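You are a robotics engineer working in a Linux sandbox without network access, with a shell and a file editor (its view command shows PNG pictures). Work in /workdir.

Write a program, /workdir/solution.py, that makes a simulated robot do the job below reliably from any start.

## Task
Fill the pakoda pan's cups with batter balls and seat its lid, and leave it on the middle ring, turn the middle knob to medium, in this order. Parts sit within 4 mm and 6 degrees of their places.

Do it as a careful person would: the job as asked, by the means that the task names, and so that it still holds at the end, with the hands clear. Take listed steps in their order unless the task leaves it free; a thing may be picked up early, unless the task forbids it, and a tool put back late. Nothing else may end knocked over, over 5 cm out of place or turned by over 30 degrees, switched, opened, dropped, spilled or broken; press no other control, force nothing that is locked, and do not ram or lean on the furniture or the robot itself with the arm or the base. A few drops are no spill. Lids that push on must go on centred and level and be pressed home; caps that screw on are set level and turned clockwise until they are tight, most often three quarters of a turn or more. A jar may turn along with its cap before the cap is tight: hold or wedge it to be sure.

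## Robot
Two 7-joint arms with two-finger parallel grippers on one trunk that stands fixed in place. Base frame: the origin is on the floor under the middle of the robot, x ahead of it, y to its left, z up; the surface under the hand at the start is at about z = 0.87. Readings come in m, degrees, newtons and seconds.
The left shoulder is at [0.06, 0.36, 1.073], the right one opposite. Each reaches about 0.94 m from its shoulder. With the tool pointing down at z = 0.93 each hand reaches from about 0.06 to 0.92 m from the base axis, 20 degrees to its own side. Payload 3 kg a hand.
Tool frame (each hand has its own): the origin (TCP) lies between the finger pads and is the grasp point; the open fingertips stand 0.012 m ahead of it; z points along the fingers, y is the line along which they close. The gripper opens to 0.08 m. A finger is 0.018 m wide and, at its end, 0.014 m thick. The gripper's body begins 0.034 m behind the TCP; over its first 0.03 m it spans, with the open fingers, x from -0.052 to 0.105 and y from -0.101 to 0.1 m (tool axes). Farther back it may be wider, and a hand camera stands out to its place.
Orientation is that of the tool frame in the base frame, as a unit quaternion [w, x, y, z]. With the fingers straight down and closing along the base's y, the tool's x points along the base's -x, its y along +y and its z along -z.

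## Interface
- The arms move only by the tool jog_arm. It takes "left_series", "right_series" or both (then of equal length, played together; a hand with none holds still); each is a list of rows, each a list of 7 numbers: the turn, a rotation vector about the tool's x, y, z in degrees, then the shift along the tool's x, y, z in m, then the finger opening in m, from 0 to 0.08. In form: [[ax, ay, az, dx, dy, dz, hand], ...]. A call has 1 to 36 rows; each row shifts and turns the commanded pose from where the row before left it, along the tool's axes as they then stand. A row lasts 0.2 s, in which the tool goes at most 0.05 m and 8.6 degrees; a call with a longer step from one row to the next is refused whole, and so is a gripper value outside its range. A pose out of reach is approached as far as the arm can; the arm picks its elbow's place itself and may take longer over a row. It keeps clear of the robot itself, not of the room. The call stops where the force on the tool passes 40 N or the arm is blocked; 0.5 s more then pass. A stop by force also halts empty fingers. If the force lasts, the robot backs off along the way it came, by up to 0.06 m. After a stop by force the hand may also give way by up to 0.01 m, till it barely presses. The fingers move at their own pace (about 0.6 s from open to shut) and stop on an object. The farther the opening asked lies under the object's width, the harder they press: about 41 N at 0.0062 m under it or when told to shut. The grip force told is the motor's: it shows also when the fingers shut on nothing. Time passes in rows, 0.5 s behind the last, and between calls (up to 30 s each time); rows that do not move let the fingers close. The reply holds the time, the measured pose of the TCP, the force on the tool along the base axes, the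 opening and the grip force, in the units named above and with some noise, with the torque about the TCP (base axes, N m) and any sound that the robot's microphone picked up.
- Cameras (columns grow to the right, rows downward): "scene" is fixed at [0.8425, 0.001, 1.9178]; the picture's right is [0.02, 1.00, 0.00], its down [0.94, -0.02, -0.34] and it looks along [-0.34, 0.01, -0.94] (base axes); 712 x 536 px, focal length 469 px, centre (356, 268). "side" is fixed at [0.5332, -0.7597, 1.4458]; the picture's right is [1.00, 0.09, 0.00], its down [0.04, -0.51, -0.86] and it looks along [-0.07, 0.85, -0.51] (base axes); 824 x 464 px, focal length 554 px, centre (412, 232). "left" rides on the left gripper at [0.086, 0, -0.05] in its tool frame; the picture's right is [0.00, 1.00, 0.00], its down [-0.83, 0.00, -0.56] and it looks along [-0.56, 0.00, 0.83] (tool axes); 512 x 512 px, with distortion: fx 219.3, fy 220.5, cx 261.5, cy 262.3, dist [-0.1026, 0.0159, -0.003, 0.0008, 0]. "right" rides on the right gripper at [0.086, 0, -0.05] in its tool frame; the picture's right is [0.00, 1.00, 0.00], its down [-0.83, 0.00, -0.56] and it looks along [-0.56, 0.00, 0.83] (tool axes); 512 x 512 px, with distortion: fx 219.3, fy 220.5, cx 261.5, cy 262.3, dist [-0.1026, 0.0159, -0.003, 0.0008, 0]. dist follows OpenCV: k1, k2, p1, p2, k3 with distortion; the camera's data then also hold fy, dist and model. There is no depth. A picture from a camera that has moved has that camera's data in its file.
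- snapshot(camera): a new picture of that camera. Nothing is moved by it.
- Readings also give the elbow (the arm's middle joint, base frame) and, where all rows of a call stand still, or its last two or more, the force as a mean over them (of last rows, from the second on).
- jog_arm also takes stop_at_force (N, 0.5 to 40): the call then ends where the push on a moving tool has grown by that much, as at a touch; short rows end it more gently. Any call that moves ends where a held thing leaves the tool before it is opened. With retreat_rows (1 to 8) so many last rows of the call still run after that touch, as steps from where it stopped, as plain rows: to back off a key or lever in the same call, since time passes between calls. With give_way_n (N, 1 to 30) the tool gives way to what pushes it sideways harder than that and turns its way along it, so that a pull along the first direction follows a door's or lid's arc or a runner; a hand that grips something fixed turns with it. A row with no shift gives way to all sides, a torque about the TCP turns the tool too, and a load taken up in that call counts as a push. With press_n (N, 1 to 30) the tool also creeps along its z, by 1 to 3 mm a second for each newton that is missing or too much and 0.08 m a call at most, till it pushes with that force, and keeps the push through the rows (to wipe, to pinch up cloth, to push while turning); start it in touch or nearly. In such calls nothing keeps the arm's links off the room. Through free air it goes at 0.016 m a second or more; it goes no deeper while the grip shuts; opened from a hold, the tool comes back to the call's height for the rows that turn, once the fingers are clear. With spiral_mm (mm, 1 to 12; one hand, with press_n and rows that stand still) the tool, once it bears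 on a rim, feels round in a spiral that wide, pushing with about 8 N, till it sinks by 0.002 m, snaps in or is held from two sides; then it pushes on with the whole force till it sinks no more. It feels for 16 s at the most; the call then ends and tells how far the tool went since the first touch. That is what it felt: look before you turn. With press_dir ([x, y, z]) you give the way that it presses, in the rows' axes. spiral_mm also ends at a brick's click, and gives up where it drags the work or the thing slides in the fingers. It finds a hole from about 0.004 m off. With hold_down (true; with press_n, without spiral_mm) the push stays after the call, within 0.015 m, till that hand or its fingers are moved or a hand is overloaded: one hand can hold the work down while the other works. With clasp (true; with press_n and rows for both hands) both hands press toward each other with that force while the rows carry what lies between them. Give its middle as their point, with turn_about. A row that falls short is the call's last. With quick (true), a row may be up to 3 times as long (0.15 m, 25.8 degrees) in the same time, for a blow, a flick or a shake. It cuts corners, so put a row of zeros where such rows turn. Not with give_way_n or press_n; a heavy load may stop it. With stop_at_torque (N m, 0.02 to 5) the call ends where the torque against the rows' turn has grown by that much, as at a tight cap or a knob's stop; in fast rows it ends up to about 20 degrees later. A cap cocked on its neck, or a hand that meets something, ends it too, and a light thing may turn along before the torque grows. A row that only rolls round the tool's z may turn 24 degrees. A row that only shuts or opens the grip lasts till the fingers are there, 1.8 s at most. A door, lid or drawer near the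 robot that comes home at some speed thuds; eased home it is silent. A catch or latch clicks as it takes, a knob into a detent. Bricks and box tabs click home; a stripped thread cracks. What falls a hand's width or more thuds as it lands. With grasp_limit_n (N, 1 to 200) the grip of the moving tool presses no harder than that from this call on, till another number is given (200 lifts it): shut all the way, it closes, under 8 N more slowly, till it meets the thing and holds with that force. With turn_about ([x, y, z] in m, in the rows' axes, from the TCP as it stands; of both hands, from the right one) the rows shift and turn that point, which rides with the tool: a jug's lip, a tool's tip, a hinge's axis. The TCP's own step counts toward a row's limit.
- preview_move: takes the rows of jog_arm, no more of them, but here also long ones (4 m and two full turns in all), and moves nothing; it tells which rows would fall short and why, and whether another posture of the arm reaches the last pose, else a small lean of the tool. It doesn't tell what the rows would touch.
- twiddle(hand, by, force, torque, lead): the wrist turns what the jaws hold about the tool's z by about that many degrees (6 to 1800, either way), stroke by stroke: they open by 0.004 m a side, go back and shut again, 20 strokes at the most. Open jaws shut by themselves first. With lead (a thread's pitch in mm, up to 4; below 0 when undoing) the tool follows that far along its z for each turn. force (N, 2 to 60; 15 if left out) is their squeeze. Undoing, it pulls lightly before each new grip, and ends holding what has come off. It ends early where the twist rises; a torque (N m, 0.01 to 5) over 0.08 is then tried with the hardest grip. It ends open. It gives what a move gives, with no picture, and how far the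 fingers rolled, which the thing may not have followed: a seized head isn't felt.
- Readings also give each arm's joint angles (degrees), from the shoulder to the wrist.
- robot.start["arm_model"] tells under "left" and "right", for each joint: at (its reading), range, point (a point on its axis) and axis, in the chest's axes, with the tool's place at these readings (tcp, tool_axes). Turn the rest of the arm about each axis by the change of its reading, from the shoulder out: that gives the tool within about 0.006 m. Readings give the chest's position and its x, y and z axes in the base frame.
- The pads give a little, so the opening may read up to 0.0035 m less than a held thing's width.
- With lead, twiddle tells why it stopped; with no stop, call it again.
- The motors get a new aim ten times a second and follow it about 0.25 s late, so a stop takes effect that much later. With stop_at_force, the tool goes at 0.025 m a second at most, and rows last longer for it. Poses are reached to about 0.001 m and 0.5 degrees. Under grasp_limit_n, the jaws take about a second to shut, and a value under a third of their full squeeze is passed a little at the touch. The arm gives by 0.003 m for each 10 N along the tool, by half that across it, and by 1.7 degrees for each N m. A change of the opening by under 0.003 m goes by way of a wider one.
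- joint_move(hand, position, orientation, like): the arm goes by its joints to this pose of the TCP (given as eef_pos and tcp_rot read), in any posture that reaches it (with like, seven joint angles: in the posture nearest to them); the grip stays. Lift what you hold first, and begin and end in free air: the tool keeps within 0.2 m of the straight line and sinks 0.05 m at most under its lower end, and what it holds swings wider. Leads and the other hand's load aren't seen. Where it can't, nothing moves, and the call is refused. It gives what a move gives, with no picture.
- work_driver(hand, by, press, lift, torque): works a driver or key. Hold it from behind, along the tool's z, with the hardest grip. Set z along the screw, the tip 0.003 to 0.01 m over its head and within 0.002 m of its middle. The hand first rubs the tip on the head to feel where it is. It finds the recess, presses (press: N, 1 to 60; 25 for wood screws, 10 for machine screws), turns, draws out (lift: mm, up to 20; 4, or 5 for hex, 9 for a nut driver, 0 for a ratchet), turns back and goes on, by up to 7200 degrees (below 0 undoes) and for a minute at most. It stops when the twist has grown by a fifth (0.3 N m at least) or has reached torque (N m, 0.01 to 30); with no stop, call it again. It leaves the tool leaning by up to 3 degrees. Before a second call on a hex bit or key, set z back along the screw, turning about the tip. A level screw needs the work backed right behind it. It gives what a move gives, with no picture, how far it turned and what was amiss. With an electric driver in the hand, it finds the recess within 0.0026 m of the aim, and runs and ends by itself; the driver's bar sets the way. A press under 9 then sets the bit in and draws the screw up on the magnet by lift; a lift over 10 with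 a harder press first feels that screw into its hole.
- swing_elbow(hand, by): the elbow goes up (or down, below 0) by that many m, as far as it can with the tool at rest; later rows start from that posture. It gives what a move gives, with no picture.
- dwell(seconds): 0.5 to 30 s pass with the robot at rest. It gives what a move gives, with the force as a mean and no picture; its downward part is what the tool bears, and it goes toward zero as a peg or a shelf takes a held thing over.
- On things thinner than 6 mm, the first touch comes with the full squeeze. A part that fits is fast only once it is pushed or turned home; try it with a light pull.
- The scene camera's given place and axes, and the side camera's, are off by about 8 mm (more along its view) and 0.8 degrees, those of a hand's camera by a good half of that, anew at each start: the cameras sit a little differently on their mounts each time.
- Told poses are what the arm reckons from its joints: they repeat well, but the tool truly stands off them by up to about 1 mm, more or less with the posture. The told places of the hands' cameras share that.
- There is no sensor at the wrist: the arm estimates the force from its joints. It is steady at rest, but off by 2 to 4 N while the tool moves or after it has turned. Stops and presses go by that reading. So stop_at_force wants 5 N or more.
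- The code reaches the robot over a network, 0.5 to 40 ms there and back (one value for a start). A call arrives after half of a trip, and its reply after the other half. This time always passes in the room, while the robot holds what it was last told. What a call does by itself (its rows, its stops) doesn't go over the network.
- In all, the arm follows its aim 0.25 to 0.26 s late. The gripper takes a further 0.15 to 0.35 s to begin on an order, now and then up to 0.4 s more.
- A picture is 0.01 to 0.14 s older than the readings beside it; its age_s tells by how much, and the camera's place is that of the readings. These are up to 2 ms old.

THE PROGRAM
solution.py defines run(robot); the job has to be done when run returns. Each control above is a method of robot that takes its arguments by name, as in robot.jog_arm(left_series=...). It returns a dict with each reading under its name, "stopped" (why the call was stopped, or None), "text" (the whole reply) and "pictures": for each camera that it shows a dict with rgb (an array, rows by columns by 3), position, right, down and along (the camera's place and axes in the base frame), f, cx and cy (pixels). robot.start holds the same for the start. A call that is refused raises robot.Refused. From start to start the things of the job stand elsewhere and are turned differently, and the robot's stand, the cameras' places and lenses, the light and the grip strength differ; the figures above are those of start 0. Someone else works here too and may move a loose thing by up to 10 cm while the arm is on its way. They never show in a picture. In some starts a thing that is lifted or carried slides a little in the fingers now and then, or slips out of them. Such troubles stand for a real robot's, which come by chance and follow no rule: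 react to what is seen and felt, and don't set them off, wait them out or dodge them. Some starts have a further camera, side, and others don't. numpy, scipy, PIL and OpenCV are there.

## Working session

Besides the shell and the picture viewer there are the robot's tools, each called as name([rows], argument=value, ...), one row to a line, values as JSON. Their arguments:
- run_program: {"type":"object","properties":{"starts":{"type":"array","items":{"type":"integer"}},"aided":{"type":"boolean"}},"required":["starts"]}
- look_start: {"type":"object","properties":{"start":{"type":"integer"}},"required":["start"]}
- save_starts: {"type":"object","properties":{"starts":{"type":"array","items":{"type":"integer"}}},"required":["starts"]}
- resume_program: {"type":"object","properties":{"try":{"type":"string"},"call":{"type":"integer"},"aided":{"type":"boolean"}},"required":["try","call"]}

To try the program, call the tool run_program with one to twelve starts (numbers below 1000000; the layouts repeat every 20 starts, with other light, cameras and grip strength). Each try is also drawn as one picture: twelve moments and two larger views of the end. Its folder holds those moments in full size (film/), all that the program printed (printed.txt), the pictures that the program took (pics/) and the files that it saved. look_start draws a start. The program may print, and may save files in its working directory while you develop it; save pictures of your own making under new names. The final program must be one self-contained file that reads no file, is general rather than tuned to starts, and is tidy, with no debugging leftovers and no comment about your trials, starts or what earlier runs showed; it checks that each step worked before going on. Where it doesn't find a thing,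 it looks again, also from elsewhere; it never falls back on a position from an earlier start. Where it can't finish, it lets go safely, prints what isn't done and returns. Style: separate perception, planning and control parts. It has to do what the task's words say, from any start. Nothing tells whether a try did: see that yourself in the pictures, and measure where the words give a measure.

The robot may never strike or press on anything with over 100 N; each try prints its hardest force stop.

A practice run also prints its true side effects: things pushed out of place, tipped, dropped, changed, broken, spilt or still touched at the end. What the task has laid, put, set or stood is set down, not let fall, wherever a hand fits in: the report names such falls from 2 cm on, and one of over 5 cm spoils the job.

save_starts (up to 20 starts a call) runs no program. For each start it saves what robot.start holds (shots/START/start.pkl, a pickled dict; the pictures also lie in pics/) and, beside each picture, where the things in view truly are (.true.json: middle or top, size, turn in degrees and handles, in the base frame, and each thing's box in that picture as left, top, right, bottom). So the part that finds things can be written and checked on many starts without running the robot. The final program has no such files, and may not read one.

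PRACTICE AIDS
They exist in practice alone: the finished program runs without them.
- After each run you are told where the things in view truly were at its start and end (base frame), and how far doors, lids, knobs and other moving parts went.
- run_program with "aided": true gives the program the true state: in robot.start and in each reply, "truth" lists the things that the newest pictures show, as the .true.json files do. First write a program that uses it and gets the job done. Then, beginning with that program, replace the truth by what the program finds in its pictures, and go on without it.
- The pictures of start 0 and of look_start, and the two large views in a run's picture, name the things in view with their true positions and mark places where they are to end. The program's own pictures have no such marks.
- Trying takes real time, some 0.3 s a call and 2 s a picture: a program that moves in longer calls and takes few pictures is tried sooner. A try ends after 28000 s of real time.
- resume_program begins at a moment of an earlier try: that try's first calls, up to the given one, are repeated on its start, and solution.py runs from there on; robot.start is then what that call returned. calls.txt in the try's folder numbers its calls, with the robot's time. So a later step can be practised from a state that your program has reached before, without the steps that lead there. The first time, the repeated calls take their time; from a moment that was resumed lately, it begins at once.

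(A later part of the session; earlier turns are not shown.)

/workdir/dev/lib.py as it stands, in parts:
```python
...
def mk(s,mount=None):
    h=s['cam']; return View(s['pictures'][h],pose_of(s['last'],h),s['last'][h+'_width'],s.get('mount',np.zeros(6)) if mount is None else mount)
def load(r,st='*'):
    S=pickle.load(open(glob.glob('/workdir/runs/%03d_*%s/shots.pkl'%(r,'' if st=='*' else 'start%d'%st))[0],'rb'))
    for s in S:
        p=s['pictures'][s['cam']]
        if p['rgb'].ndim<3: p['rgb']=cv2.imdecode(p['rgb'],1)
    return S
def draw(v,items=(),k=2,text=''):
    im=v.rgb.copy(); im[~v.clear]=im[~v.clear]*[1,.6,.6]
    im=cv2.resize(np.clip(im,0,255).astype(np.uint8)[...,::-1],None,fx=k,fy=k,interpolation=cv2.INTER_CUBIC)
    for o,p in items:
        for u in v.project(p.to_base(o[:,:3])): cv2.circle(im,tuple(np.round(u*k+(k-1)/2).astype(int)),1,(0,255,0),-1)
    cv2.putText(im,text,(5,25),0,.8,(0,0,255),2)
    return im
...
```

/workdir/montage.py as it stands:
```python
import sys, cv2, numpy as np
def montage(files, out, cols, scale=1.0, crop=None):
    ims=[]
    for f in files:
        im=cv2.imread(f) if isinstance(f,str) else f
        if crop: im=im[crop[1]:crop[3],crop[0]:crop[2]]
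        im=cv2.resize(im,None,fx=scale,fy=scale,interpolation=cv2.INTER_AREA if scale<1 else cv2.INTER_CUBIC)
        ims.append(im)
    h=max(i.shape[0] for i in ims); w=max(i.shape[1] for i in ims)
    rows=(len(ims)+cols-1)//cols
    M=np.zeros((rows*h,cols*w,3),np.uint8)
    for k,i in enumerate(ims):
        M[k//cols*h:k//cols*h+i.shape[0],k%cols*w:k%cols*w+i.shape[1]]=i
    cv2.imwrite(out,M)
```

run_program(starts=[0,3,6,17,4,7,10,15], aided=true)

```text
start 0: the program ran to its end; ended at 342 s after 171 calls; force stops 0; side effects: none; picture: runs/013_start0/film.png
truly, at the start (base frame, m): middle ring top [0.844, 0.104, 0.916], turned -90.0 degrees; pakoda pan middle [0.389, 0.096, 0.888], turned -177.0 degrees; batter ball middle [0.358, -0.072, 0.888], turned -90.0 degrees; batter ball middle [0.303, -0.066, 0.888], turned -137.0 degrees; batter ball middle [0.354, -0.13, 0.888], turned -110.0 degrees; batter ball middle [0.307, -0.196, 0.888], turned -98.0 degrees; batter ball middle [0.466, -0.23, 0.888], turned 107.0 degrees; batter ball middle [0.4, -0.188, 0.888], turned -70.0 degrees; batter ball middle [0.316, -0.288, 0.884], turned 111.0 degrees; glass lid middle [0.381, 0.337, 0.904], turned -153.0 degrees; middle knob middle [0.588, -0.106, 0.904], turned to 0.0 degrees (shut 0.0, open 160.0); pakoda middle [0.698, 0.298, 0.933], turned 43.0 degrees; frying pan middle [0.704, 0.274, 0.948], turned -114.0 degrees; pakoda middle [0.688, 0.344, 0.933], turned 82.0 degrees; pakoda middle [0.734, 0.326, 0.932], turned 129.0 degrees; pakoda middle [0.712, 0.386, 0.932], turned -27.0 degrees
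truly, at the end (base frame, m): middle ring top [0.844, 0.104, 0.916], turned -90.0 degrees; pakoda pan middle [0.842, 0.103, 0.93], turned -100.0 degrees; batter ball middle [0.842, 0.103, 0.935], turned -52.0 degrees; batter ball middle [0.897, 0.122, 0.935], turned 64.0 degrees; batter ball middle [0.853, 0.157, 0.935], turned -42.0 degrees; batter ball middle [0.792, 0.085, 0.935], turned 102.0 degrees; batter ball middle [0.885, 0.068, 0.935], turned 157.0 degrees; batter ball middle [0.801, 0.138, 0.935], turned 48.0 degrees; batter ball middle [0.316, -0.288, 0.884], turned 111.0 degrees; glass lid middle [0.843, 0.104, 0.967], turned -78.0 degrees; middle knob middle [0.588, -0.106, 0.904], turned to 130.1 degrees (shut 0.0, open 160.0); paper towel middle [0.415, -0.52, 0.87], its own corners [[0.308, -0.439, 0.871], [0.334, -0.627, 0.87], [0.522, -0.601, 0.87], [0.496, -0.413, 0.87]], 100% lying open; front right knob middle [0.588, -0.262, 0.904], turned to 0.0 degrees (shut 0.0, open 160.0); large steel plate middle [0.69, -0.5, 0.882], turned -90.0 degrees; pakoda middle [0.712, 0.386, 0.932], turned -27.0 degrees; pakoda middle [0.688, 0.344, 0.933], turned 82.0 degrees
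truly, parts that move: middle knob turns from 0 (shut) to 160 (open) degrees: 0 at the start, 0 to 130.1 on the way, 130.1 at the end; front left knob turns from 0 (shut) to 160 (open) degrees: 160 at the start, 160 to 160 on the way, 160 at the end; back left knob turns from 0 (shut) to 160 (open) degrees: 0 at the start, 0 to 0 on the way, 0 at the end; back right knob turns from 0 (shut) to 160 (open) degrees: 0 at the start, 0 to 0 on the way, 0 at the end; front right knob turns from 0 (shut) to 160 (open) degrees: 0 at the start, 0 to 0 on the way, 0 at the end
calls 171 pictures 47 t 341.9

start 3: the program ran to its end; ended at 341 s after 178 calls; force stops 0; side effects: none; picture: runs/013_start3/film.png
truly, at the start (base frame, m): middle ring top [0.894, 0.054, 0.916], turned -90.0 degrees; pakoda pan middle [0.457, 0.115, 0.888], turned -90.0 degrees; batter ball middle [0.422, -0.07, 0.888], turned -90.0 degrees; batter ball middle [0.549, -0.072, 0.888], turned 120.0 degrees; batter ball middle [0.367, -0.057, 0.888], turned 147.0 degrees; batter ball middle [0.459, -0.135, 0.888], turned 69.0 degrees; batter ball middle [0.491, -0.051, 0.888], turned -166.0 degrees; batter ball middle [0.395, -0.218, 0.888], turned 63.0 degrees; batter ball middle [0.391, -0.129, 0.888], turned -173.0 degrees; glass lid middle [0.455, 0.37, 0.904], turned -90.0 degrees; middle knob middle [0.638, -0.156, 0.904], turned to 0.0 degrees (shut 0.0, open 160.0); pakoda middle [0.748, 0.248, 0.933], turned 43.0 degrees; pakoda middle [0.738, 0.294, 0.933], turned 82.0 degrees; frying pan middle [0.754, 0.224, 0.948], turned -114.0 degrees; long steel tray middle [0.457, 0.115, 0.876], turned -90.0 degrees; front left knob middle [0.638, 0.0, 0.904],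 turned to 160.0 degrees (shut 0.0, open 160.0)
truly, at the end (base frame, m): middle ring top [0.894, 0.054, 0.916], turned -90.0 degrees; pakoda pan middle [0.892, 0.055, 0.93], turned -109.0 degrees; batter ball middle [0.946, 0.067, 0.935], turned -109.0 degrees; batter ball middle [0.857, 0.098, 0.935], turned 69.0 degrees; batter ball middle [0.908, 0.11, 0.935], turned -140.0 degrees; batter ball middle [0.838, 0.044, 0.935], turned 60.0 degrees; batter ball middle [0.892, 0.056, 0.935], turned 103.0 degrees; batter ball middle [0.929, 0.014, 0.935], turned -51.0 degrees; batter ball middle [0.873, 0.002, 0.935], turned -122.0 degrees; glass lid middle [0.893, 0.054, 0.967], turned -109.0 degrees; middle knob middle [0.638, -0.156, 0.904], turned to 129.5 degrees (shut 0.0, open 160.0); paper towel middle [0.465, -0.57, 0.87], its own corners [[0.358, -0.489, 0.871], [0.384, -0.677, 0.87], [0.572, -0.651, 0.87], [0.546, -0.463, 0.87]], 100% lying open; front right knob middle [0.638, -0.312, 0.904], turned to 0.0 degrees (shut 0.0, open 160.0)
truly, parts that move: middle knob turns from 0 (shut) to 160 (open) degrees: 0 at the start, 0 to 129.5 on the way, 129.5 at the end; front left knob turns from 0 (shut) to 160 (open) degrees: 160 at the start, 160 to 160 on the way, 160 at the end; front right knob turns from 0 (shut) to 160 (open) degrees: 0 at the start, 0 to 0 on the way, 0 at the end; back left knob turns from 0 (shut) to 160 (open) degrees: 0 at the start, 0 to 0 on the way, 0 at the end; back right knob turns from 0 (shut) to 160 (open) degrees: 0 at the start, 0 to 0 on the way, 0 at the end
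calls 178 pictures 52 t 340.9

start 6: the program ran to its end; ended at 412 s after 221 calls; force stops 0; side effects: none; picture: runs/013_start6/film.png
truly, at the start (base frame, m): middle ring top [0.844, -0.046, 0.916], turned -90.0 degrees; pakoda pan middle [0.408, -0.039, 0.888], turned -91.0 degrees; batter ball middle [0.37, -0.223, 0.888], turned -91.0 degrees; batter ball middle [0.48, -0.234, 0.888], turned 29.0 degrees; batter ball middle [0.351, -0.282, 0.888], turned -30.0 degrees; batter ball middle [0.311, -0.367, 0.888], turned -168.0 degrees; batter ball middle [0.498, -0.359, 0.888], turned 94.0 degrees; batter ball middle [0.498, -0.292, 0.888], turned -97.0 degrees; batter ball middle [0.404, -0.349, 0.888], turned -133.0 degrees; glass lid middle [0.412, 0.216, 0.904], turned -91.0 degrees; middle knob middle [0.588, -0.256, 0.904], turned to 0.0 degrees (shut 0.0, open 160.0); pakoda middle [0.698, 0.148, 0.933], turned 43.0 degrees; frying pan middle [0.704, 0.124, 0.948], turned -114.0 degrees; pakoda middle [0.688, 0.194, 0.933], turned 82.0 degrees; pakoda middle [0.734, 0.176, 0.932], turned 129.0 degrees; pakoda middle [0.712, 0.236, 0.932], turned -27.0 degrees
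truly, at the end (base frame, m): middle ring top [0.844, -0.046, 0.916], turned -90.0 degrees; pakoda pan middle [0.842, -0.046, 0.93], turned -89.0 degrees; batter ball middle [0.841, -0.047, 0.935], turned -85.0 degrees; batter ball middle [0.89, -0.018, 0.935], turned 72.0 degrees; batter ball middle [0.841, 0.01, 0.935], turned 42.0 degrees; batter ball middle [0.893, -0.073, 0.935], turned -169.0 degrees; batter ball middle [0.842, -0.102, 0.935], turned -175.0 degrees; batter ball middle [0.792, -0.019, 0.935], turned -126.0 degrees; batter ball middle [0.793, -0.075, 0.935], turned -147.0 degrees; glass lid middle [0.841, -0.047, 0.967], turned -88.0 degrees; middle knob middle [0.588, -0.256, 0.904], turned to 129.3 degrees (shut 0.0, open 160.0); front right knob middle [0.588, -0.412, 0.904], turned to 0.0 degrees (shut 0.0, open 160.0); paper towel middle [0.415, -0.67, 0.87], its own corners [[0.308, -0.589, 0.871], [0.334, -0.777, 0.87], [0.522, -0.751, 0.87], [0.496, -0.563, 0.87]], 100% lying open; back right knob middle [0.588, -0.334, 0.904], turned to 0.0 degrees (shut 0.0, open 160.0); batter bowl middle [0.68, 0.655, 0.911], turned -90.0 degrees; large steel plate middle [0.69, -0.65, 0.882], turned -90.0 degrees
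truly, parts that move: middle knob turns from 0 (shut) to 160 (open) degrees: 0 at the start, 0 to 129.3 on the way, 129.3 at the end; front right knob turns from 0 (shut) to 160 (open) degrees: 0 at the start, 0 to 0 on the way, 0 at the end; back right knob turns from 0 (shut) to 160 (open) degrees: 0 at the start, 0 to 0 on the way, 0 at the end; front left knob turns from 0 (shut) to 160 (open) degrees: 160 at the start, 160 to 160 on the way, 160 at the end; back left knob turns from 0 (shut) to 160 (open) degrees: 0 at the start, 0 to 0 on the way, 0 at the end
calls 221 pictures 63 t 412.1
  !! 49 fill_cups/place_ball {'stopped': 'stopped in row 7 (right hand): the held thing left the tool; the commanded pose is now t
  !! 108 fill_cups/place_ball {'stopped': 'stopped in row 9 (right hand): the held thing left the tool; the commanded pose is now
  !! 119 fill_cups/place_ball {'stopped': 'stopped in row 7 (right hand): the held thing left the tool; the commanded pose is now

start 17: the program ran to its end; ended at 298 s after 153 calls; force stops 0; side effects: none; picture: runs/013_start17/film.png
truly, at the start (base frame, m): middle ring top [0.844, 0.104, 0.916], turned -90.0 degrees; pakoda pan middle [0.399, 0.12, 0.888], turned 84.0 degrees; batter ball middle [0.353, -0.069, 0.888], turned -90.0 degrees; batter ball middle [0.481, -0.047, 0.888], turned -176.0 degrees; batter ball middle [0.453, -0.225, 0.888], turned 76.0 degrees; batter ball middle [0.308, -0.189, 0.888], turned 157.0 degrees; batter ball middle [0.406, -0.052, 0.888], turned 137.0 degrees; batter ball middle [0.35, -0.289, 0.884], turned -144.0 degrees; batter ball middle [0.392, -0.214, 0.888], turned 73.0 degrees; glass lid middle [0.391, 0.371, 0.904], turned -90.0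 degrees; middle knob middle [0.588, -0.106, 0.904], turned to 0.0 degrees (shut 0.0, open 160.0); front right knob middle [0.588, -0.262, 0.904], turned to 0.0 degrees (shut 0.0, open 160.0); back right knob middle [0.588, -0.184, 0.904], turned to 0.0 degrees (shut 0.0, open 160.0); front left knob middle [0.588, 0.05, 0.904], turned to 160.0 degrees (shut 0.0, open 160.0); long steel tray middle [0.39, 0.116, 0.876], turned -90.0 degrees; pakoda middle [0.698, 0.298, 0.933], turned 43.0 degrees
truly, at the end (base frame, m): middle ring top [0.844, 0.104, 0.916], turned -90.0 degrees; pakoda pan middle [0.838, 0.1, 0.93], turned 85.0 degrees; batter ball middle [0.843, 0.154, 0.935], turned -26.0 degrees; batter ball middle [0.888, 0.124, 0.935], turned -151.0 degrees; batter ball middle [0.835, 0.044, 0.935], turned 70.0 degrees; batter ball middle [0.794, 0.132, 0.935], turned 117.0 degrees; batter ball middle [0.838, 0.1, 0.935], turned 103.0 degrees; batter ball middle [0.884, 0.069, 0.935], turned 112.0 degrees; batter ball middle [0.789, 0.073, 0.935], turned -10.0 degrees; glass lid middle [0.838, 0.1, 0.967], turned -90.0 degrees; middle knob middle [0.588, -0.106, 0.904], turned to 0.0 degrees (shut 0.0, open 160.0); paper towel middle [0.415, -0.52, 0.87], its own corners [[0.308, -0.439, 0.871], [0.334, -0.627, 0.87], [0.522, -0.601, 0.87], [0.496, -0.413, 0.87]], 100% lying open; front right knob middle [0.588, -0.262, 0.904], turned to 0.0 degrees (shut 0.0, open 160.0); large steel plate middle [0.69, -0.5, 0.882], turned -90.0 degrees; pakoda middle [0.712, 0.386, 0.932], turned -27.0 degrees; pakoda middle [0.688, 0.344, 0.933], turned 82.0 degrees
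truly, parts that move: middle knob turns from 0 (shut) to 160 (open) degrees: 0 at the start, 0 to 0 on the way, 0 at the end; front right knob turns from 0 (shut) to 160 (open) degrees: 0 at the start, 0 to 0 on the way, 0 at the end; back right knob turns from 0 (shut) to 160 (open) degrees: 0 at the start, 0 to 0 on the way, 0 at the end; front left knob turns from 0 (shut) to 160 (open) degrees: 160 at the start, 160 to 160 on the way, 160 at the end; back left knob turns from 0 (shut) to 160 (open) degrees: 0 at the start, 0 to 0 on the way, 0 at the end
Not done: setting the pan on the middle ring, turning the middle knob to medium (the pan stands off the ring's middle).
calls 153 pictures 45 t 297.8

start 4: the program ran to its end; ended at 397 s after 218 calls; force stops 0; side effects: knob br was changed; picture: runs/013_start4/film.png
truly, at the start (base frame, m): middle ring top [0.894, 0.054, 0.916], turned -90.0 degrees; pakoda pan middle [0.451, 0.056, 0.888], turned -90.0 degrees; batter ball middle [0.414, -0.129, 0.888], turned -90.0 degrees; batter ball middle [0.486, -0.13, 0.888], turned -37.0 degrees; batter ball middle [0.381, -0.326, 0.884], turned -6.0 degrees; batter ball middle [0.363, -0.137, 0.888], turned 2.0 degrees; batter ball middle [0.381, -0.192, 0.888], turned -97.0 degrees; batter ball middle [0.465, -0.327, 0.884], turned -8.0 degrees; batter ball middle [0.553, -0.336, 0.884], turned 128.0 degrees; glass lid middle [0.453, 0.311, 0.904], turned -90.0 degrees; middle knob middle [0.638, -0.156, 0.904], turned to 0.0 degrees (shut 0.0, open 160.0); pakoda middle [0.748, 0.248, 0.933], turned 43.0 degrees; pakoda middle [0.738, 0.294, 0.933], turned 82.0 degrees; frying pan middle [0.754, 0.224, 0.948], turned -114.0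 degrees; pakoda middle [0.784, 0.276, 0.932], turned 129.0 degrees; pakoda middle [0.762, 0.336, 0.932], turned -27.0 degrees
truly, at the end (base frame, m): middle ring top [0.894, 0.054, 0.916], turned -90.0 degrees; pakoda pan middle [0.893, 0.054, 0.93], turned -113.0 degrees; batter ball middle [0.948, 0.061, 0.935], turned -104.0 degrees; batter ball middle [0.915, 0.105, 0.935], turned 35.0 degrees; batter ball middle [0.87, 0.002, 0.935], turned -30.0 degrees; batter ball middle [0.927, 0.008, 0.935], turned -52.0 degrees; batter ball middle [0.892, 0.053, 0.935], turned -64.0 degrees; batter ball middle [0.858, 0.099, 0.935], turned -151.0 degrees; batter ball middle [0.838, 0.047, 0.935], turned 59.0 degrees; glass lid middle [0.891, 0.054, 0.967], turned -113.0 degrees; middle knob middle [0.638, -0.156, 0.904], turned to 0.0 degrees (shut 0.0, open 160.0); paper towel middle [0.465, -0.57, 0.87], its own corners [[0.358, -0.489, 0.871], [0.384, -0.677, 0.87], [0.572, -0.651, 0.87], [0.546, -0.463, 0.87]], 100% lying open; front right knob middle [0.638, -0.312, 0.904], turned to 0.0 degrees (shut 0.0, open 160.0)
truly, parts that move: middle knob turns from 0 (shut) to 160 (open) degrees: 0 at the start, 0 to 0 on the way, 0 at the end; front right knob turns from 0 (shut) to 160 (open) degrees: 0 at the start, 0 to 0 on the way, 0 at the end; front left knob turns from 0 (shut) to 160 (open) degrees: 160 at the start, 160 to 160 on the way, 160 at the end; back left knob turns from 0 (shut) to 160 (open) degrees: 0 at the start, 0 to 0 on the way, 0 at the end; back right knob turns from 0 (shut) to 160 (open) degrees: 0 at the start, 0 to 129 on the way, 129 at the end
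Not done: turning the middle knob to medium (the knob's pointer is nowhere to be seen).
calls 218 pictures 66 t 396.9

start 7: the program ran to its end; ended at 623 s after 538 calls; force stops 0; side effects: none; picture: runs/013_start7/film.png
truly, at the start (base frame, m): middle ring top [0.844, -0.046, 0.916], turned -90.0 degrees; pakoda pan middle [0.414, -0.003, 0.888], turned -89.0 degrees; batter ball middle [0.381, -0.188, 0.888], turned -89.0 degrees; batter ball middle [0.505, -0.166, 0.888], turned 157.0 degrees; batter ball middle [0.327, -0.426, 0.884], turned -171.0 degrees; batter ball middle [0.324, -0.194, 0.888], turned -14.0 degrees; batter ball middle [0.515, -0.274, 0.888], turned 43.0 degrees; batter ball middle [0.374, -0.347, 0.888], turned 135.0 degrees; batter ball middle [0.461, -0.432, 0.884], turned -113.0 degrees; glass lid middle [0.409, 0.252, 0.904], turned -89.0 degrees; middle knob middle [0.588, -0.256, 0.904], turned to 0.0 degrees (shut 0.0, open 160.0); front right knob middle [0.588, -0.412, 0.904], turned to 0.0 degrees (shut 0.0, open 160.0); back right knob middle [0.588, -0.334, 0.904], turned to 0.0 degrees (shut 0.0, open 160.0); pakoda middle [0.698, 0.148, 0.933], turned 43.0 degrees; frying pan middle [0.704, 0.124, 0.948], turned -114.0 degrees; pakoda middle [0.688, 0.194, 0.933], turned 82.0 degrees
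truly, at the end (base frame, m): middle ring top [0.844, -0.046, 0.916], turned -90.0 degrees; pakoda pan middle [0.414, -0.003, 0.888], turned -89.0 degrees; batter ball middle [0.381, -0.188, 0.888], turned -89.0 degrees; batter ball middle [0.505, -0.166, 0.888], turned 157.0 degrees; batter ball middle [0.327, -0.426, 0.884], turned -171.0 degrees; batter ball middle [0.324, -0.194, 0.888], turned -14.0 degrees; batter ball middle [0.515, -0.274, 0.888], turned 43.0 degrees; batter ball middle [0.374, -0.347, 0.888], turned 135.0 degrees; batter ball middle [0.461, -0.432, 0.884], turned -113.0 degrees; glass lid middle [0.409, 0.252, 0.904], turned -89.0 degrees; middle knob middle [0.588, -0.256, 0.904], turned to 0.0 degrees (shut 0.0, open 160.0); front right knob middle [0.588, -0.412, 0.904], turned to 0.0 degrees (shut 0.0, open 160.0); paper towel middle [0.415, -0.67, 0.87], its own corners [[0.308, -0.589, 0.871], [0.334, -0.777, 0.87], [0.522, -0.751, 0.87], [0.496, -0.563, 0.87]], 100% lying open; back right knob middle [0.588, -0.334, 0.904], turned to 0.0 degrees (shut 0.0, open 160.0); batter bowl middle [0.68, 0.655, 0.911], turned -90.0 degrees; large steel plate middle [0.69, -0.65, 0.882], turned -90.0 degrees
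truly, parts that move: middle knob turns from 0 (shut) to 160 (open) degrees: 0 at the start, 0 to 0 on the way, 0 at the end; front right knob turns from 0 (shut) to 160 (open) degrees: 0 at the start, 0 to 0 on the way, 0 at the end; back right knob turns from 0 (shut) to 160 (open) degrees: 0 at the start, 0 to 0 on the way, 0 at the end; front left knob turns from 0 (shut) to 160 (open) degrees: 160 at the start, 160 to 160 on the way, 160 at the end; back left knob turns from 0 (shut) to 160 (open) degrees: 0 at the start, 0 to 0 on the way, 0 at the end
Not done: filling the cups with batter balls, seating the lid, setting the pan on the middle ring, turning the middle knob to medium (some cups are still empty).
calls 538 pictures 267 t 623.2

start 10: the program ran to its end; ended at 217 s after 132 calls; force stops 0; side effects: none; picture: runs/013_start10/film.png
truly, at the start (base frame, m): middle ring top [0.844, 0.104, 0.916], turned -90.0 degrees; pakoda pan middle [0.404, 0.113, 0.888], turned -88.0 degrees; batter ball middle [0.374, -0.074, 0.888], turned -88.0 degrees; batter ball middle [0.48, -0.199, 0.888], turned 145.0 degrees; batter ball middle [0.343, -0.14, 0.888], turned 18.0 degrees; batter ball middle [0.475, -0.117, 0.888], turned -69.0 degrees; batter ball middle [0.356, -0.29, 0.884], turned -69.0 degrees; batter ball middle [0.487, -0.282, 0.884], turned -62.0 degrees; batter ball middle [0.504, -0.061, 0.888], turned -96.0 degrees; glass lid middle [0.394, 0.367, 0.904], turned -88.0 degrees; middle knob middle [0.588, -0.106, 0.904], turned to 0.0 degrees (shut 0.0, open 160.0); front right knob middle [0.588, -0.262, 0.904], turned to 0.0 degrees (shut 0.0, open 160.0); back right knob middle [0.588, -0.184, 0.904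], turned to 0.0 degrees (shut 0.0, open 160.0); front left knob middle [0.588, 0.05, 0.904], turned to 160.0 degrees (shut 0.0, open 160.0); long steel tray middle [0.404, 0.113, 0.876], turned -88.0 degrees; pakoda middle [0.698, 0.298, 0.933], turned 43.0 degrees
truly, at the end (base frame, m): middle ring top [0.844, 0.104, 0.916], turned -90.0 degrees; pakoda pan middle [0.404, 0.113, 0.888], turned -88.0 degrees; batter ball middle [0.374, -0.074, 0.888], turned -88.0 degrees; batter ball middle [0.401, 0.169, 0.893], turned -168.0 degrees; batter ball middle [0.402, 0.112, 0.893], turned 30.0 degrees; batter ball middle [0.475, -0.117, 0.888], turned -69.0 degrees; batter ball middle [0.451, 0.142, 0.893], turned -117.0 degrees; batter ball middle [0.353, 0.139, 0.893], turned -175.0 degrees; batter ball middle [0.504, -0.061, 0.888], turned -96.0 degrees; glass lid middle [0.394, 0.367, 0.904], turned -88.0 degrees; middle knob middle [0.588, -0.106, 0.904], turned to 0.0 degrees (shut 0.0, open 160.0); paper towel middle [0.415, -0.52, 0.87], its own corners [[0.308, -0.439, 0.871], [0.334, -0.627, 0.87], [0.522, -0.601, 0.87], [0.496, -0.413, 0.87]], 100% lying open; front right knob middle [0.588, -0.262, 0.904], turned to 0.0 degrees (shut 0.0, open 160.0); large steel plate middle [0.69, -0.5, 0.882], turned -90.0 degrees; pakoda middle [0.712, 0.386, 0.932], turned -27.0 degrees; pakoda middle [0.688, 0.344, 0.933], turned 82.0 degrees
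truly, parts that move: middle knob turns from 0 (shut) to 160 (open) degrees: 0 at the start, 0 to 0 on the way, 0 at the end; front right knob turns from 0 (shut) to 160 (open) degrees: 0 at the start, 0 to 0 on the way, 0 at the end; back right knob turns from 0 (shut) to 160 (open) degrees: 0 at the start, 0 to 0 on the way, 0 at the end; front left knob turns from 0 (shut) to 160 (open) degrees: 160 at the start, 160 to 160 on the way, 160 at the end; back left knob turns from 0 (shut) to 160 (open) degrees: 0 at the start, 0 to 0 on the way, 0 at the end
Not done: filling the cups with batter balls, seating the lid, setting the pan on the middle ring, turning the middle knob to medium (the next batter ball is nowhere to be seen).
calls 132 pictures 52 t 216.6

start 15: the program ran to its end; ended at 335 s after 176 calls; force stops 0; side effects: none; picture: runs/013_start15/film.png
truly, at the start (base frame, m): middle ring top [0.794, 0.104, 0.916], turned -90.0 degrees; pakoda pan middle [0.363, 0.145, 0.888], turned -91.0 degrees; batter ball middle [0.325, -0.04, 0.888], turned -91.0 degrees; batter ball middle [0.376, -0.166, 0.888], turned -130.0 degrees; batter ball middle [0.319, -0.095, 0.888], turned -101.0 degrees; batter ball middle [0.26, -0.234, 0.886], turned -176.0 degrees; batter ball middle [0.381, -0.084, 0.888], turned -120.0 degrees; batter ball middle [0.267, -0.159, 0.888], turned -100.0 degrees; batter ball middle [0.349, -0.286, 0.884], turned 120.0 degrees; glass lid middle [0.365, 0.4, 0.904], turned -91.0 degrees; middle knob middle [0.538, -0.106, 0.904], turned to 0.0 degrees (shut 0.0, open 160.0); front right knob middle [0.538, -0.262, 0.904], turned to 0.0 degrees (shut 0.0, open 160.0); pakoda middle [0.648,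 0.298, 0.933], turned 43.0 degrees; back right knob middle [0.538, -0.184, 0.904], turned to 0.0 degrees (shut 0.0, open 160.0); front left knob middle [0.538, 0.05, 0.904], turned to 160.0 degrees (shut 0.0, open 160.0); frying pan middle [0.654, 0.274, 0.948], turned -114.0 degrees
truly, at the end (base frame, m): middle ring top [0.794, 0.104, 0.916], turned -90.0 degrees; pakoda pan middle [0.794, 0.104, 0.93], turned -91.0 degrees; batter ball middle [0.795, 0.103, 0.935], turned -142.0 degrees; batter ball middle [0.746, 0.131, 0.935], turned 157.0 degrees; batter ball middle [0.794, 0.158, 0.935], turned -31.0 degrees; batter ball middle [0.793, 0.05, 0.935], turned -159.0 degrees; batter ball middle [0.842, 0.131, 0.935], turned -112.0 degrees; batter ball middle [0.744, 0.075, 0.935], turned -70.0 degrees; batter ball middle [0.843, 0.074, 0.935], turned 71.0 degrees; glass lid middle [0.793, 0.104, 0.967], turned -91.0 degrees; middle knob middle [0.538, -0.106, 0.904], turned to 129.7 degrees (shut 0.0, open 160.0); paper towel middle [0.365, -0.52, 0.87], its own corners [[0.258, -0.439, 0.871], [0.284, -0.627, 0.87], [0.472, -0.601, 0.87], [0.446, -0.413, 0.87]], 100% lying open; large steel plate middle [0.64, -0.5, 0.882], turned -90.0 degrees; front right knob middle [0.538, -0.262, 0.904], turned to 0.0 degrees (shut 0.0, open 160.0); pakoda middle [0.662, 0.386, 0.932], turned -27.0 degrees; pakoda middle [0.638, 0.344, 0.933], turned 82.0 degrees
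truly, parts that move: middle knob turns from 0 (shut) to 160 (open) degrees: 0 at the start, 0 to 129.8 on the way, 129.7 at the end; front right knob turns from 0 (shut) to 160 (open) degrees: 0 at the start, 0 to 0 on the way, 0 at the end; back right knob turns from 0 (shut) to 160 (open) degrees: 0 at the start, 0 to 0 on the way, 0 at the end; front left knob turns from 0 (shut) to 160 (open) degrees: 160 at the start, 160 to 160 on the way, 160 at the end; back left knob turns from 0 (shut) to 160 (open) degrees: 0 at the start, 0 to 0 on the way, 0 at the end
calls 176 pictures 51 t 334.9
```

```bash
cd /workdir; grep -n "calibrate \[\|TRAY" runs/013_start{7,10,4}/log.txt | cut -c1-220; sed -n 86,100p runs/013_start7/log.txt | cut -c1-150; echo; tail -32 runs/013_start17/log.txt | cut -c1-230 | grep -v "^  *\[(" ; grep "plan_carry\|find_frying_pan P" runs/013_start17/log.txt; grep "KNOB" runs/013_start*/log.txt | grep ROW | cut -c1-150
```

```text
runs/013_start7/log.txt:37:    calibrate [-1.   3.3 -7.6] [-0.08 -0.03 -0.19] [ 0.4136 -0.0025  0.8729] 1.0 err [-0.4  0.5 -1.1] yaw -89.0 tilt 0 [0.87, 0.81, 0.84, 0.85, 0.81]
runs/013_start7/log.txt:79:    calibrate [ 3.9 -2.9 12.4] [-0.08  0.27 -0.02] [ 0.4147 -0.0025  0.8735] 0.9 err [ 0.7  0.5 -0.5] yaw -89.0 tilt 0 [0.86, 0.83, 0.87, 0.88, 0.86]
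runs/013_start7/log.txt:82:    refine TRAY [0.4012 0.0023 0.8695] 4.5 [0.33] 
runs/013_start7/log.txt:85:    refine TRAY [0.3962 0.157  0.8695] 3.7 [0.31] 
runs/013_start7/log.txt:88:    refine TRAY [0.3763 0.0006 0.8695] 8.9 [0.38] 
runs/013_start7/log.txt:91:    refine TRAY [0.3928 0.0015 0.8695] 5.0 [0.5] 
runs/013_start10/log.txt:37:    calibrate [-4.3  0.8 -0.4] [ 0.24  0.18 -0.65] [0.404  0.1119 0.8732] 2.2 err [-0.  -1.1 -0.8] yaw -88.0 tilt 0 [0.87, 0.83, 0.87, 0.9, 0.88]
runs/013_start10/log.txt:79:    calibrate [-0.3 -0.2 -5.2] [-0.25 -0.06  0.62] [0.4032 0.1119 0.8742] 2.1 err [-0.8 -1.1  0.2] yaw -88.0 tilt 0 [0.91, 0.82, 0.9, 0.88, 0.86]
runs/013_start10/log.txt:82:    refine TRAY [0.4038 0.1124 0.8702] 2.0 [0.81] 
runs/013_start4/log.txt:37:    calibrate [ 0.1 -0.4  5.8] [-0.82  0.11 -0.  ] [0.4507 0.0556 0.8722] -0.4 err [-0.3 -0.4 -1.8] yaw -90.0 tilt 0 [0.86, 0.83, 0.87, 0.89, 0.87]
runs/013_start4/log.txt:83:    calibrate [-4.2 -4.3  2.5] [-0.42 -0.3   0.21] [0.4507 0.0549 0.874 ] -0.5 err [-0.3 -1.1 -0. ] yaw -90.0 tilt 0 [0.9, 0.84, 0.9, 0.88, 0.88]
runs/013_start4/log.txt:86:    refine TRAY [0.4495 0.064  0.87  ] -0.6 [0.89] 
29 61.0 survey/travel right 10 [0.4264, -0.1225, 1.24] F [2.7, -1.5, -1.4] w 0.08 0.0
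30 PIC 13 survey
    refine TRAY [0.3763 0.0006 0.8695] 8.9 [0.38] 
31 63.4 survey/travel right 8 [0.5073, -0.0029, 1.2694] F [-0.6, -0.2, -3.1] w 0.08 0.0
32 PIC 14 survey
    refine TRAY [0.3928 0.0015 0.8695] 5.0 [0.5] 
33 66.2 fill_cups/find_pan/travel right 10 [0.4609, 0.0145, 1.0217] F [2.5, -1.4, -3.1] w 0.08 0.1
34 PIC 15 fill_cups/find_pan
    refine PAN [ 0.5351 -0.0089  0.8735] -29.1 [0.22] err [121.1  -5.9  -0.5] yaw -89.0 tilt 0
35 68.6 fill_cups/find_pan/travel right 7 [0.4611, 0.1344, 1.0512] F [0.7, 0.9, -4.1] w 0.08 0.1
36 PIC 16 fill_cups/find_pan
    refine PAN [ 0.4151 -0.0026  0.8735] 1.3 [0.39] err [ 1.1  0.4 -0.5] yaw -89.0 tilt 0
37 71.5 fill_cups/find_pan/travel right 10 [0.4616, -0.1059, 1.0515] F [-0.2, -0.9, -4.8] w 0.08 0.0
38 PIC 17 fill_cups/find_pan
    refine PAN [ 0.5341 -0.1002  0.8735] -24.6 [0.16] err [120.1 -97.2  -0.5] yaw -89.0 tilt 0

    refine COVERED_PAN [0.3983 0.1204 0.8738] -5.0 [0.9] err [-0.7  0.4 -0.2] yaw 84.0 tilt 0
140 259.5 move_pan/take_handles/travel right 18 [0.3842, 0.0042, 0.9318] F [1.4, 0.7, -1.6] w 0.0644 0.0
141 264.1 move_pan/take_handles/travel left 20 [0.4036, 0.2266, 0.9318] F [3.3, 1.6, 1.6] w 0.0642 0.0
142 266.6 move_pan/take_handles/feel left 10 [0.4067, 0.2269, 0.8967] F [-1.0, -1.0, -0.2] w 0.0642 0.0
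142 266.6 move_pan/take_handles/feel right 10 [0.3878, 0.0039, 0.8963] F [-0.9, 0.1, 0.6] w 0.0644 0.1
143 268.2 move_pan/take_handles/grip left 1 [0.4069, 0.2269, 0.8961] F [-1.7, -0.2, 0.6] w 0.0526 34.2
143 268.2 move_pan/take_handles/grip right 1 [0.3871, 0.0043, 0.8963] F [-0.4, -0.4, 0.5] w 0.0528 34.4
144 269.9 move_pan/carry_pan/lead_pan left 6 [0.4071, 0.227, 0.9095] F [-1.2, 0.5, -4.4] w 0.0526 34.3
144 269.9 move_pan/carry_pan/lead_pan right 6 [0.3874, 0.0041, 0.9099] F [-0.6, 0.1, -6.2] w 0.0528 34.0
145 277.2 move_pan/carry_pan/lead_pan left 34 [0.8466, 0.2069, 0.9501] F [-0.9, -4.9, -5.1] w 0.0524 33.8
145 277.2 move_pan/carry_pan/lead_pan right 34 [0.8272, -0.0146, 0.9475] F [-1.7, 4.6, -3.8] w 0.0528 34.1
146 279.6 move_pan/carry_pan/lead_pan left 9 [0.8469, 0.2065, 0.9407] F [-0.8, -4.9, -1.9] w 0.0524 33.5
146 279.6 move_pan/carry_pan/lead_pan right 9 [0.827, -0.0151, 0.9386] F [-0.2, 5.2, 0.5] w 0.0528 33.9
147 281.5 move_pan/carry_pan/leave_handles/grip left 1 [0.8473, 0.2068, 0.9411] F [-0.9, 0.4, -0.1] w 0.0644 0.1
147 281.5 move_pan/carry_pan/leave_handles/grip right 1 [0.8271, -0.015, 0.9386] F [-1.2, 1.3, -0.1] w 0.0636 0.1
148 283.3 move_pan/carry_pan/leave_handles left 6 [0.8428, 0.2075, 0.971] F [-1.3, -0.8, -1.0] w 0.0644 0.0
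148 283.3 move_pan/carry_pan/leave_handles right 6 [0.8241, -0.0173, 0.9714] F [-1.1, -0.2, 0.1] w 0.0636 0.0
149 287.6 move_pan/carry_pan/park/travel left 19 [0.4197, 0.5353, 1.2004] F [-2.5, -2.7, -0.7] w 0.0644 0.2
150 290.9 move_pan/centre_pan/find_pan_on_hob/travel right 14 [0.7145, 0.055, 1.1434] F [-0.8, 1.0, -0.1] w 0.0636 0.1
151 PIC 44 move_pan/centre_pan/find_pan_on_hob
    refine COVERED_PAN [0.837  0.1013 0.9158] -4.4 [0.77] err [-1.   1.3 -0.2] yaw 85.0 tilt 0
    support_shift [0. 0. 0.]
    plan_slide None
152 293.5 withdraw/park/travel left 5 [0.4199, 0.5354, 1.2003] F [-2.3, -1.8, -1.1] w 0.0644 0.1
153 297.8 withdraw/park/travel right 19 [0.4201, -0.5, 1.2008] F [-1.0, -1.0, 0.1] w 0.0636 0.1
    find_frying_pan Place(foot=array([0.7356, 0.3512, 0.9154]), yaw=np.float64(-112.5), tilt=(0.0, 0.0))
    find_frying_pan Place(foot=array([0.7361, 0.3514, 0.9158]), yaw=np.float64(-112.5), tilt=(0.0, 0.0))
    plan_carry Carry(holds=(Hold(hand='left', lean=-10, tilt=5), Hold(hand='right', lean=20, tilt=5)), landing=Place(foot=array([0.8376, 0.1001, 0.9158]), yaw=-5, tilt=(0.0, 0.0)))
runs/013_start0/log.txt:    refine KNOB_ROW [ 0.5884 -0.108   0.8913] -0.1 [0.84] err [ 0.4 -2.   0.3] yaw 0.0 tilt None
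runs/013_start15/log.txt:    refine KNOB_ROW [ 0.5378 -0.1085  0.8903] 0.2 [0.79] err [-0.2 -2.5 -0.7] yaw 0.0 tilt None
runs/013_start3/log.txt:    refine KNOB_ROW [ 0.6383 -0.1575  0.8902] 0.2 [0.77] err [ 0.3 -1.5 -0.8] yaw 0.0 tilt None
runs/013_start4/log.txt:    refine KNOB_ROW [ 0.6377 -0.2356  0.891 ] 0.1 [0.65] err [ -0.3 -79.6  -0. ] yaw 0.0 tilt None
runs/013_start6/log.txt:    refine KNOB_ROW [ 0.5874 -0.2563  0.8913] 0.2 [0.79] err [-0.6 -0.3  0.3] yaw 0.0 tilt None
```

```bash
cd /workdir/dev && python3 - <<'E'
from lib import *
ims=[]
S=load(13,0); s=[s for s in S if s['tag']=='fill_cups/find_pan'][-1]; ims.append(draw(mk(s),k=1,text='0 cups'))
S=load(13,4); s=[s for s in S if 'find_knob' in s['tag']][0]; ims.append(draw(mk(s),k=1,text='4 knobs'))
S=load(13,10); s=[s for s in S if 'loose' in s['tag']][0]; ims.append(draw(mk(s),k=1,text='10'))
S=load(13,7)
for s in [s for s in S if 'loose' in s['tag'] or 'pick_ball' in s['tag']][:3]: ims.append(draw(mk(s),k=1,text='7'))
montage(ims,'/workdir/v/a.png',3)
E
```

```text
(no output)
```

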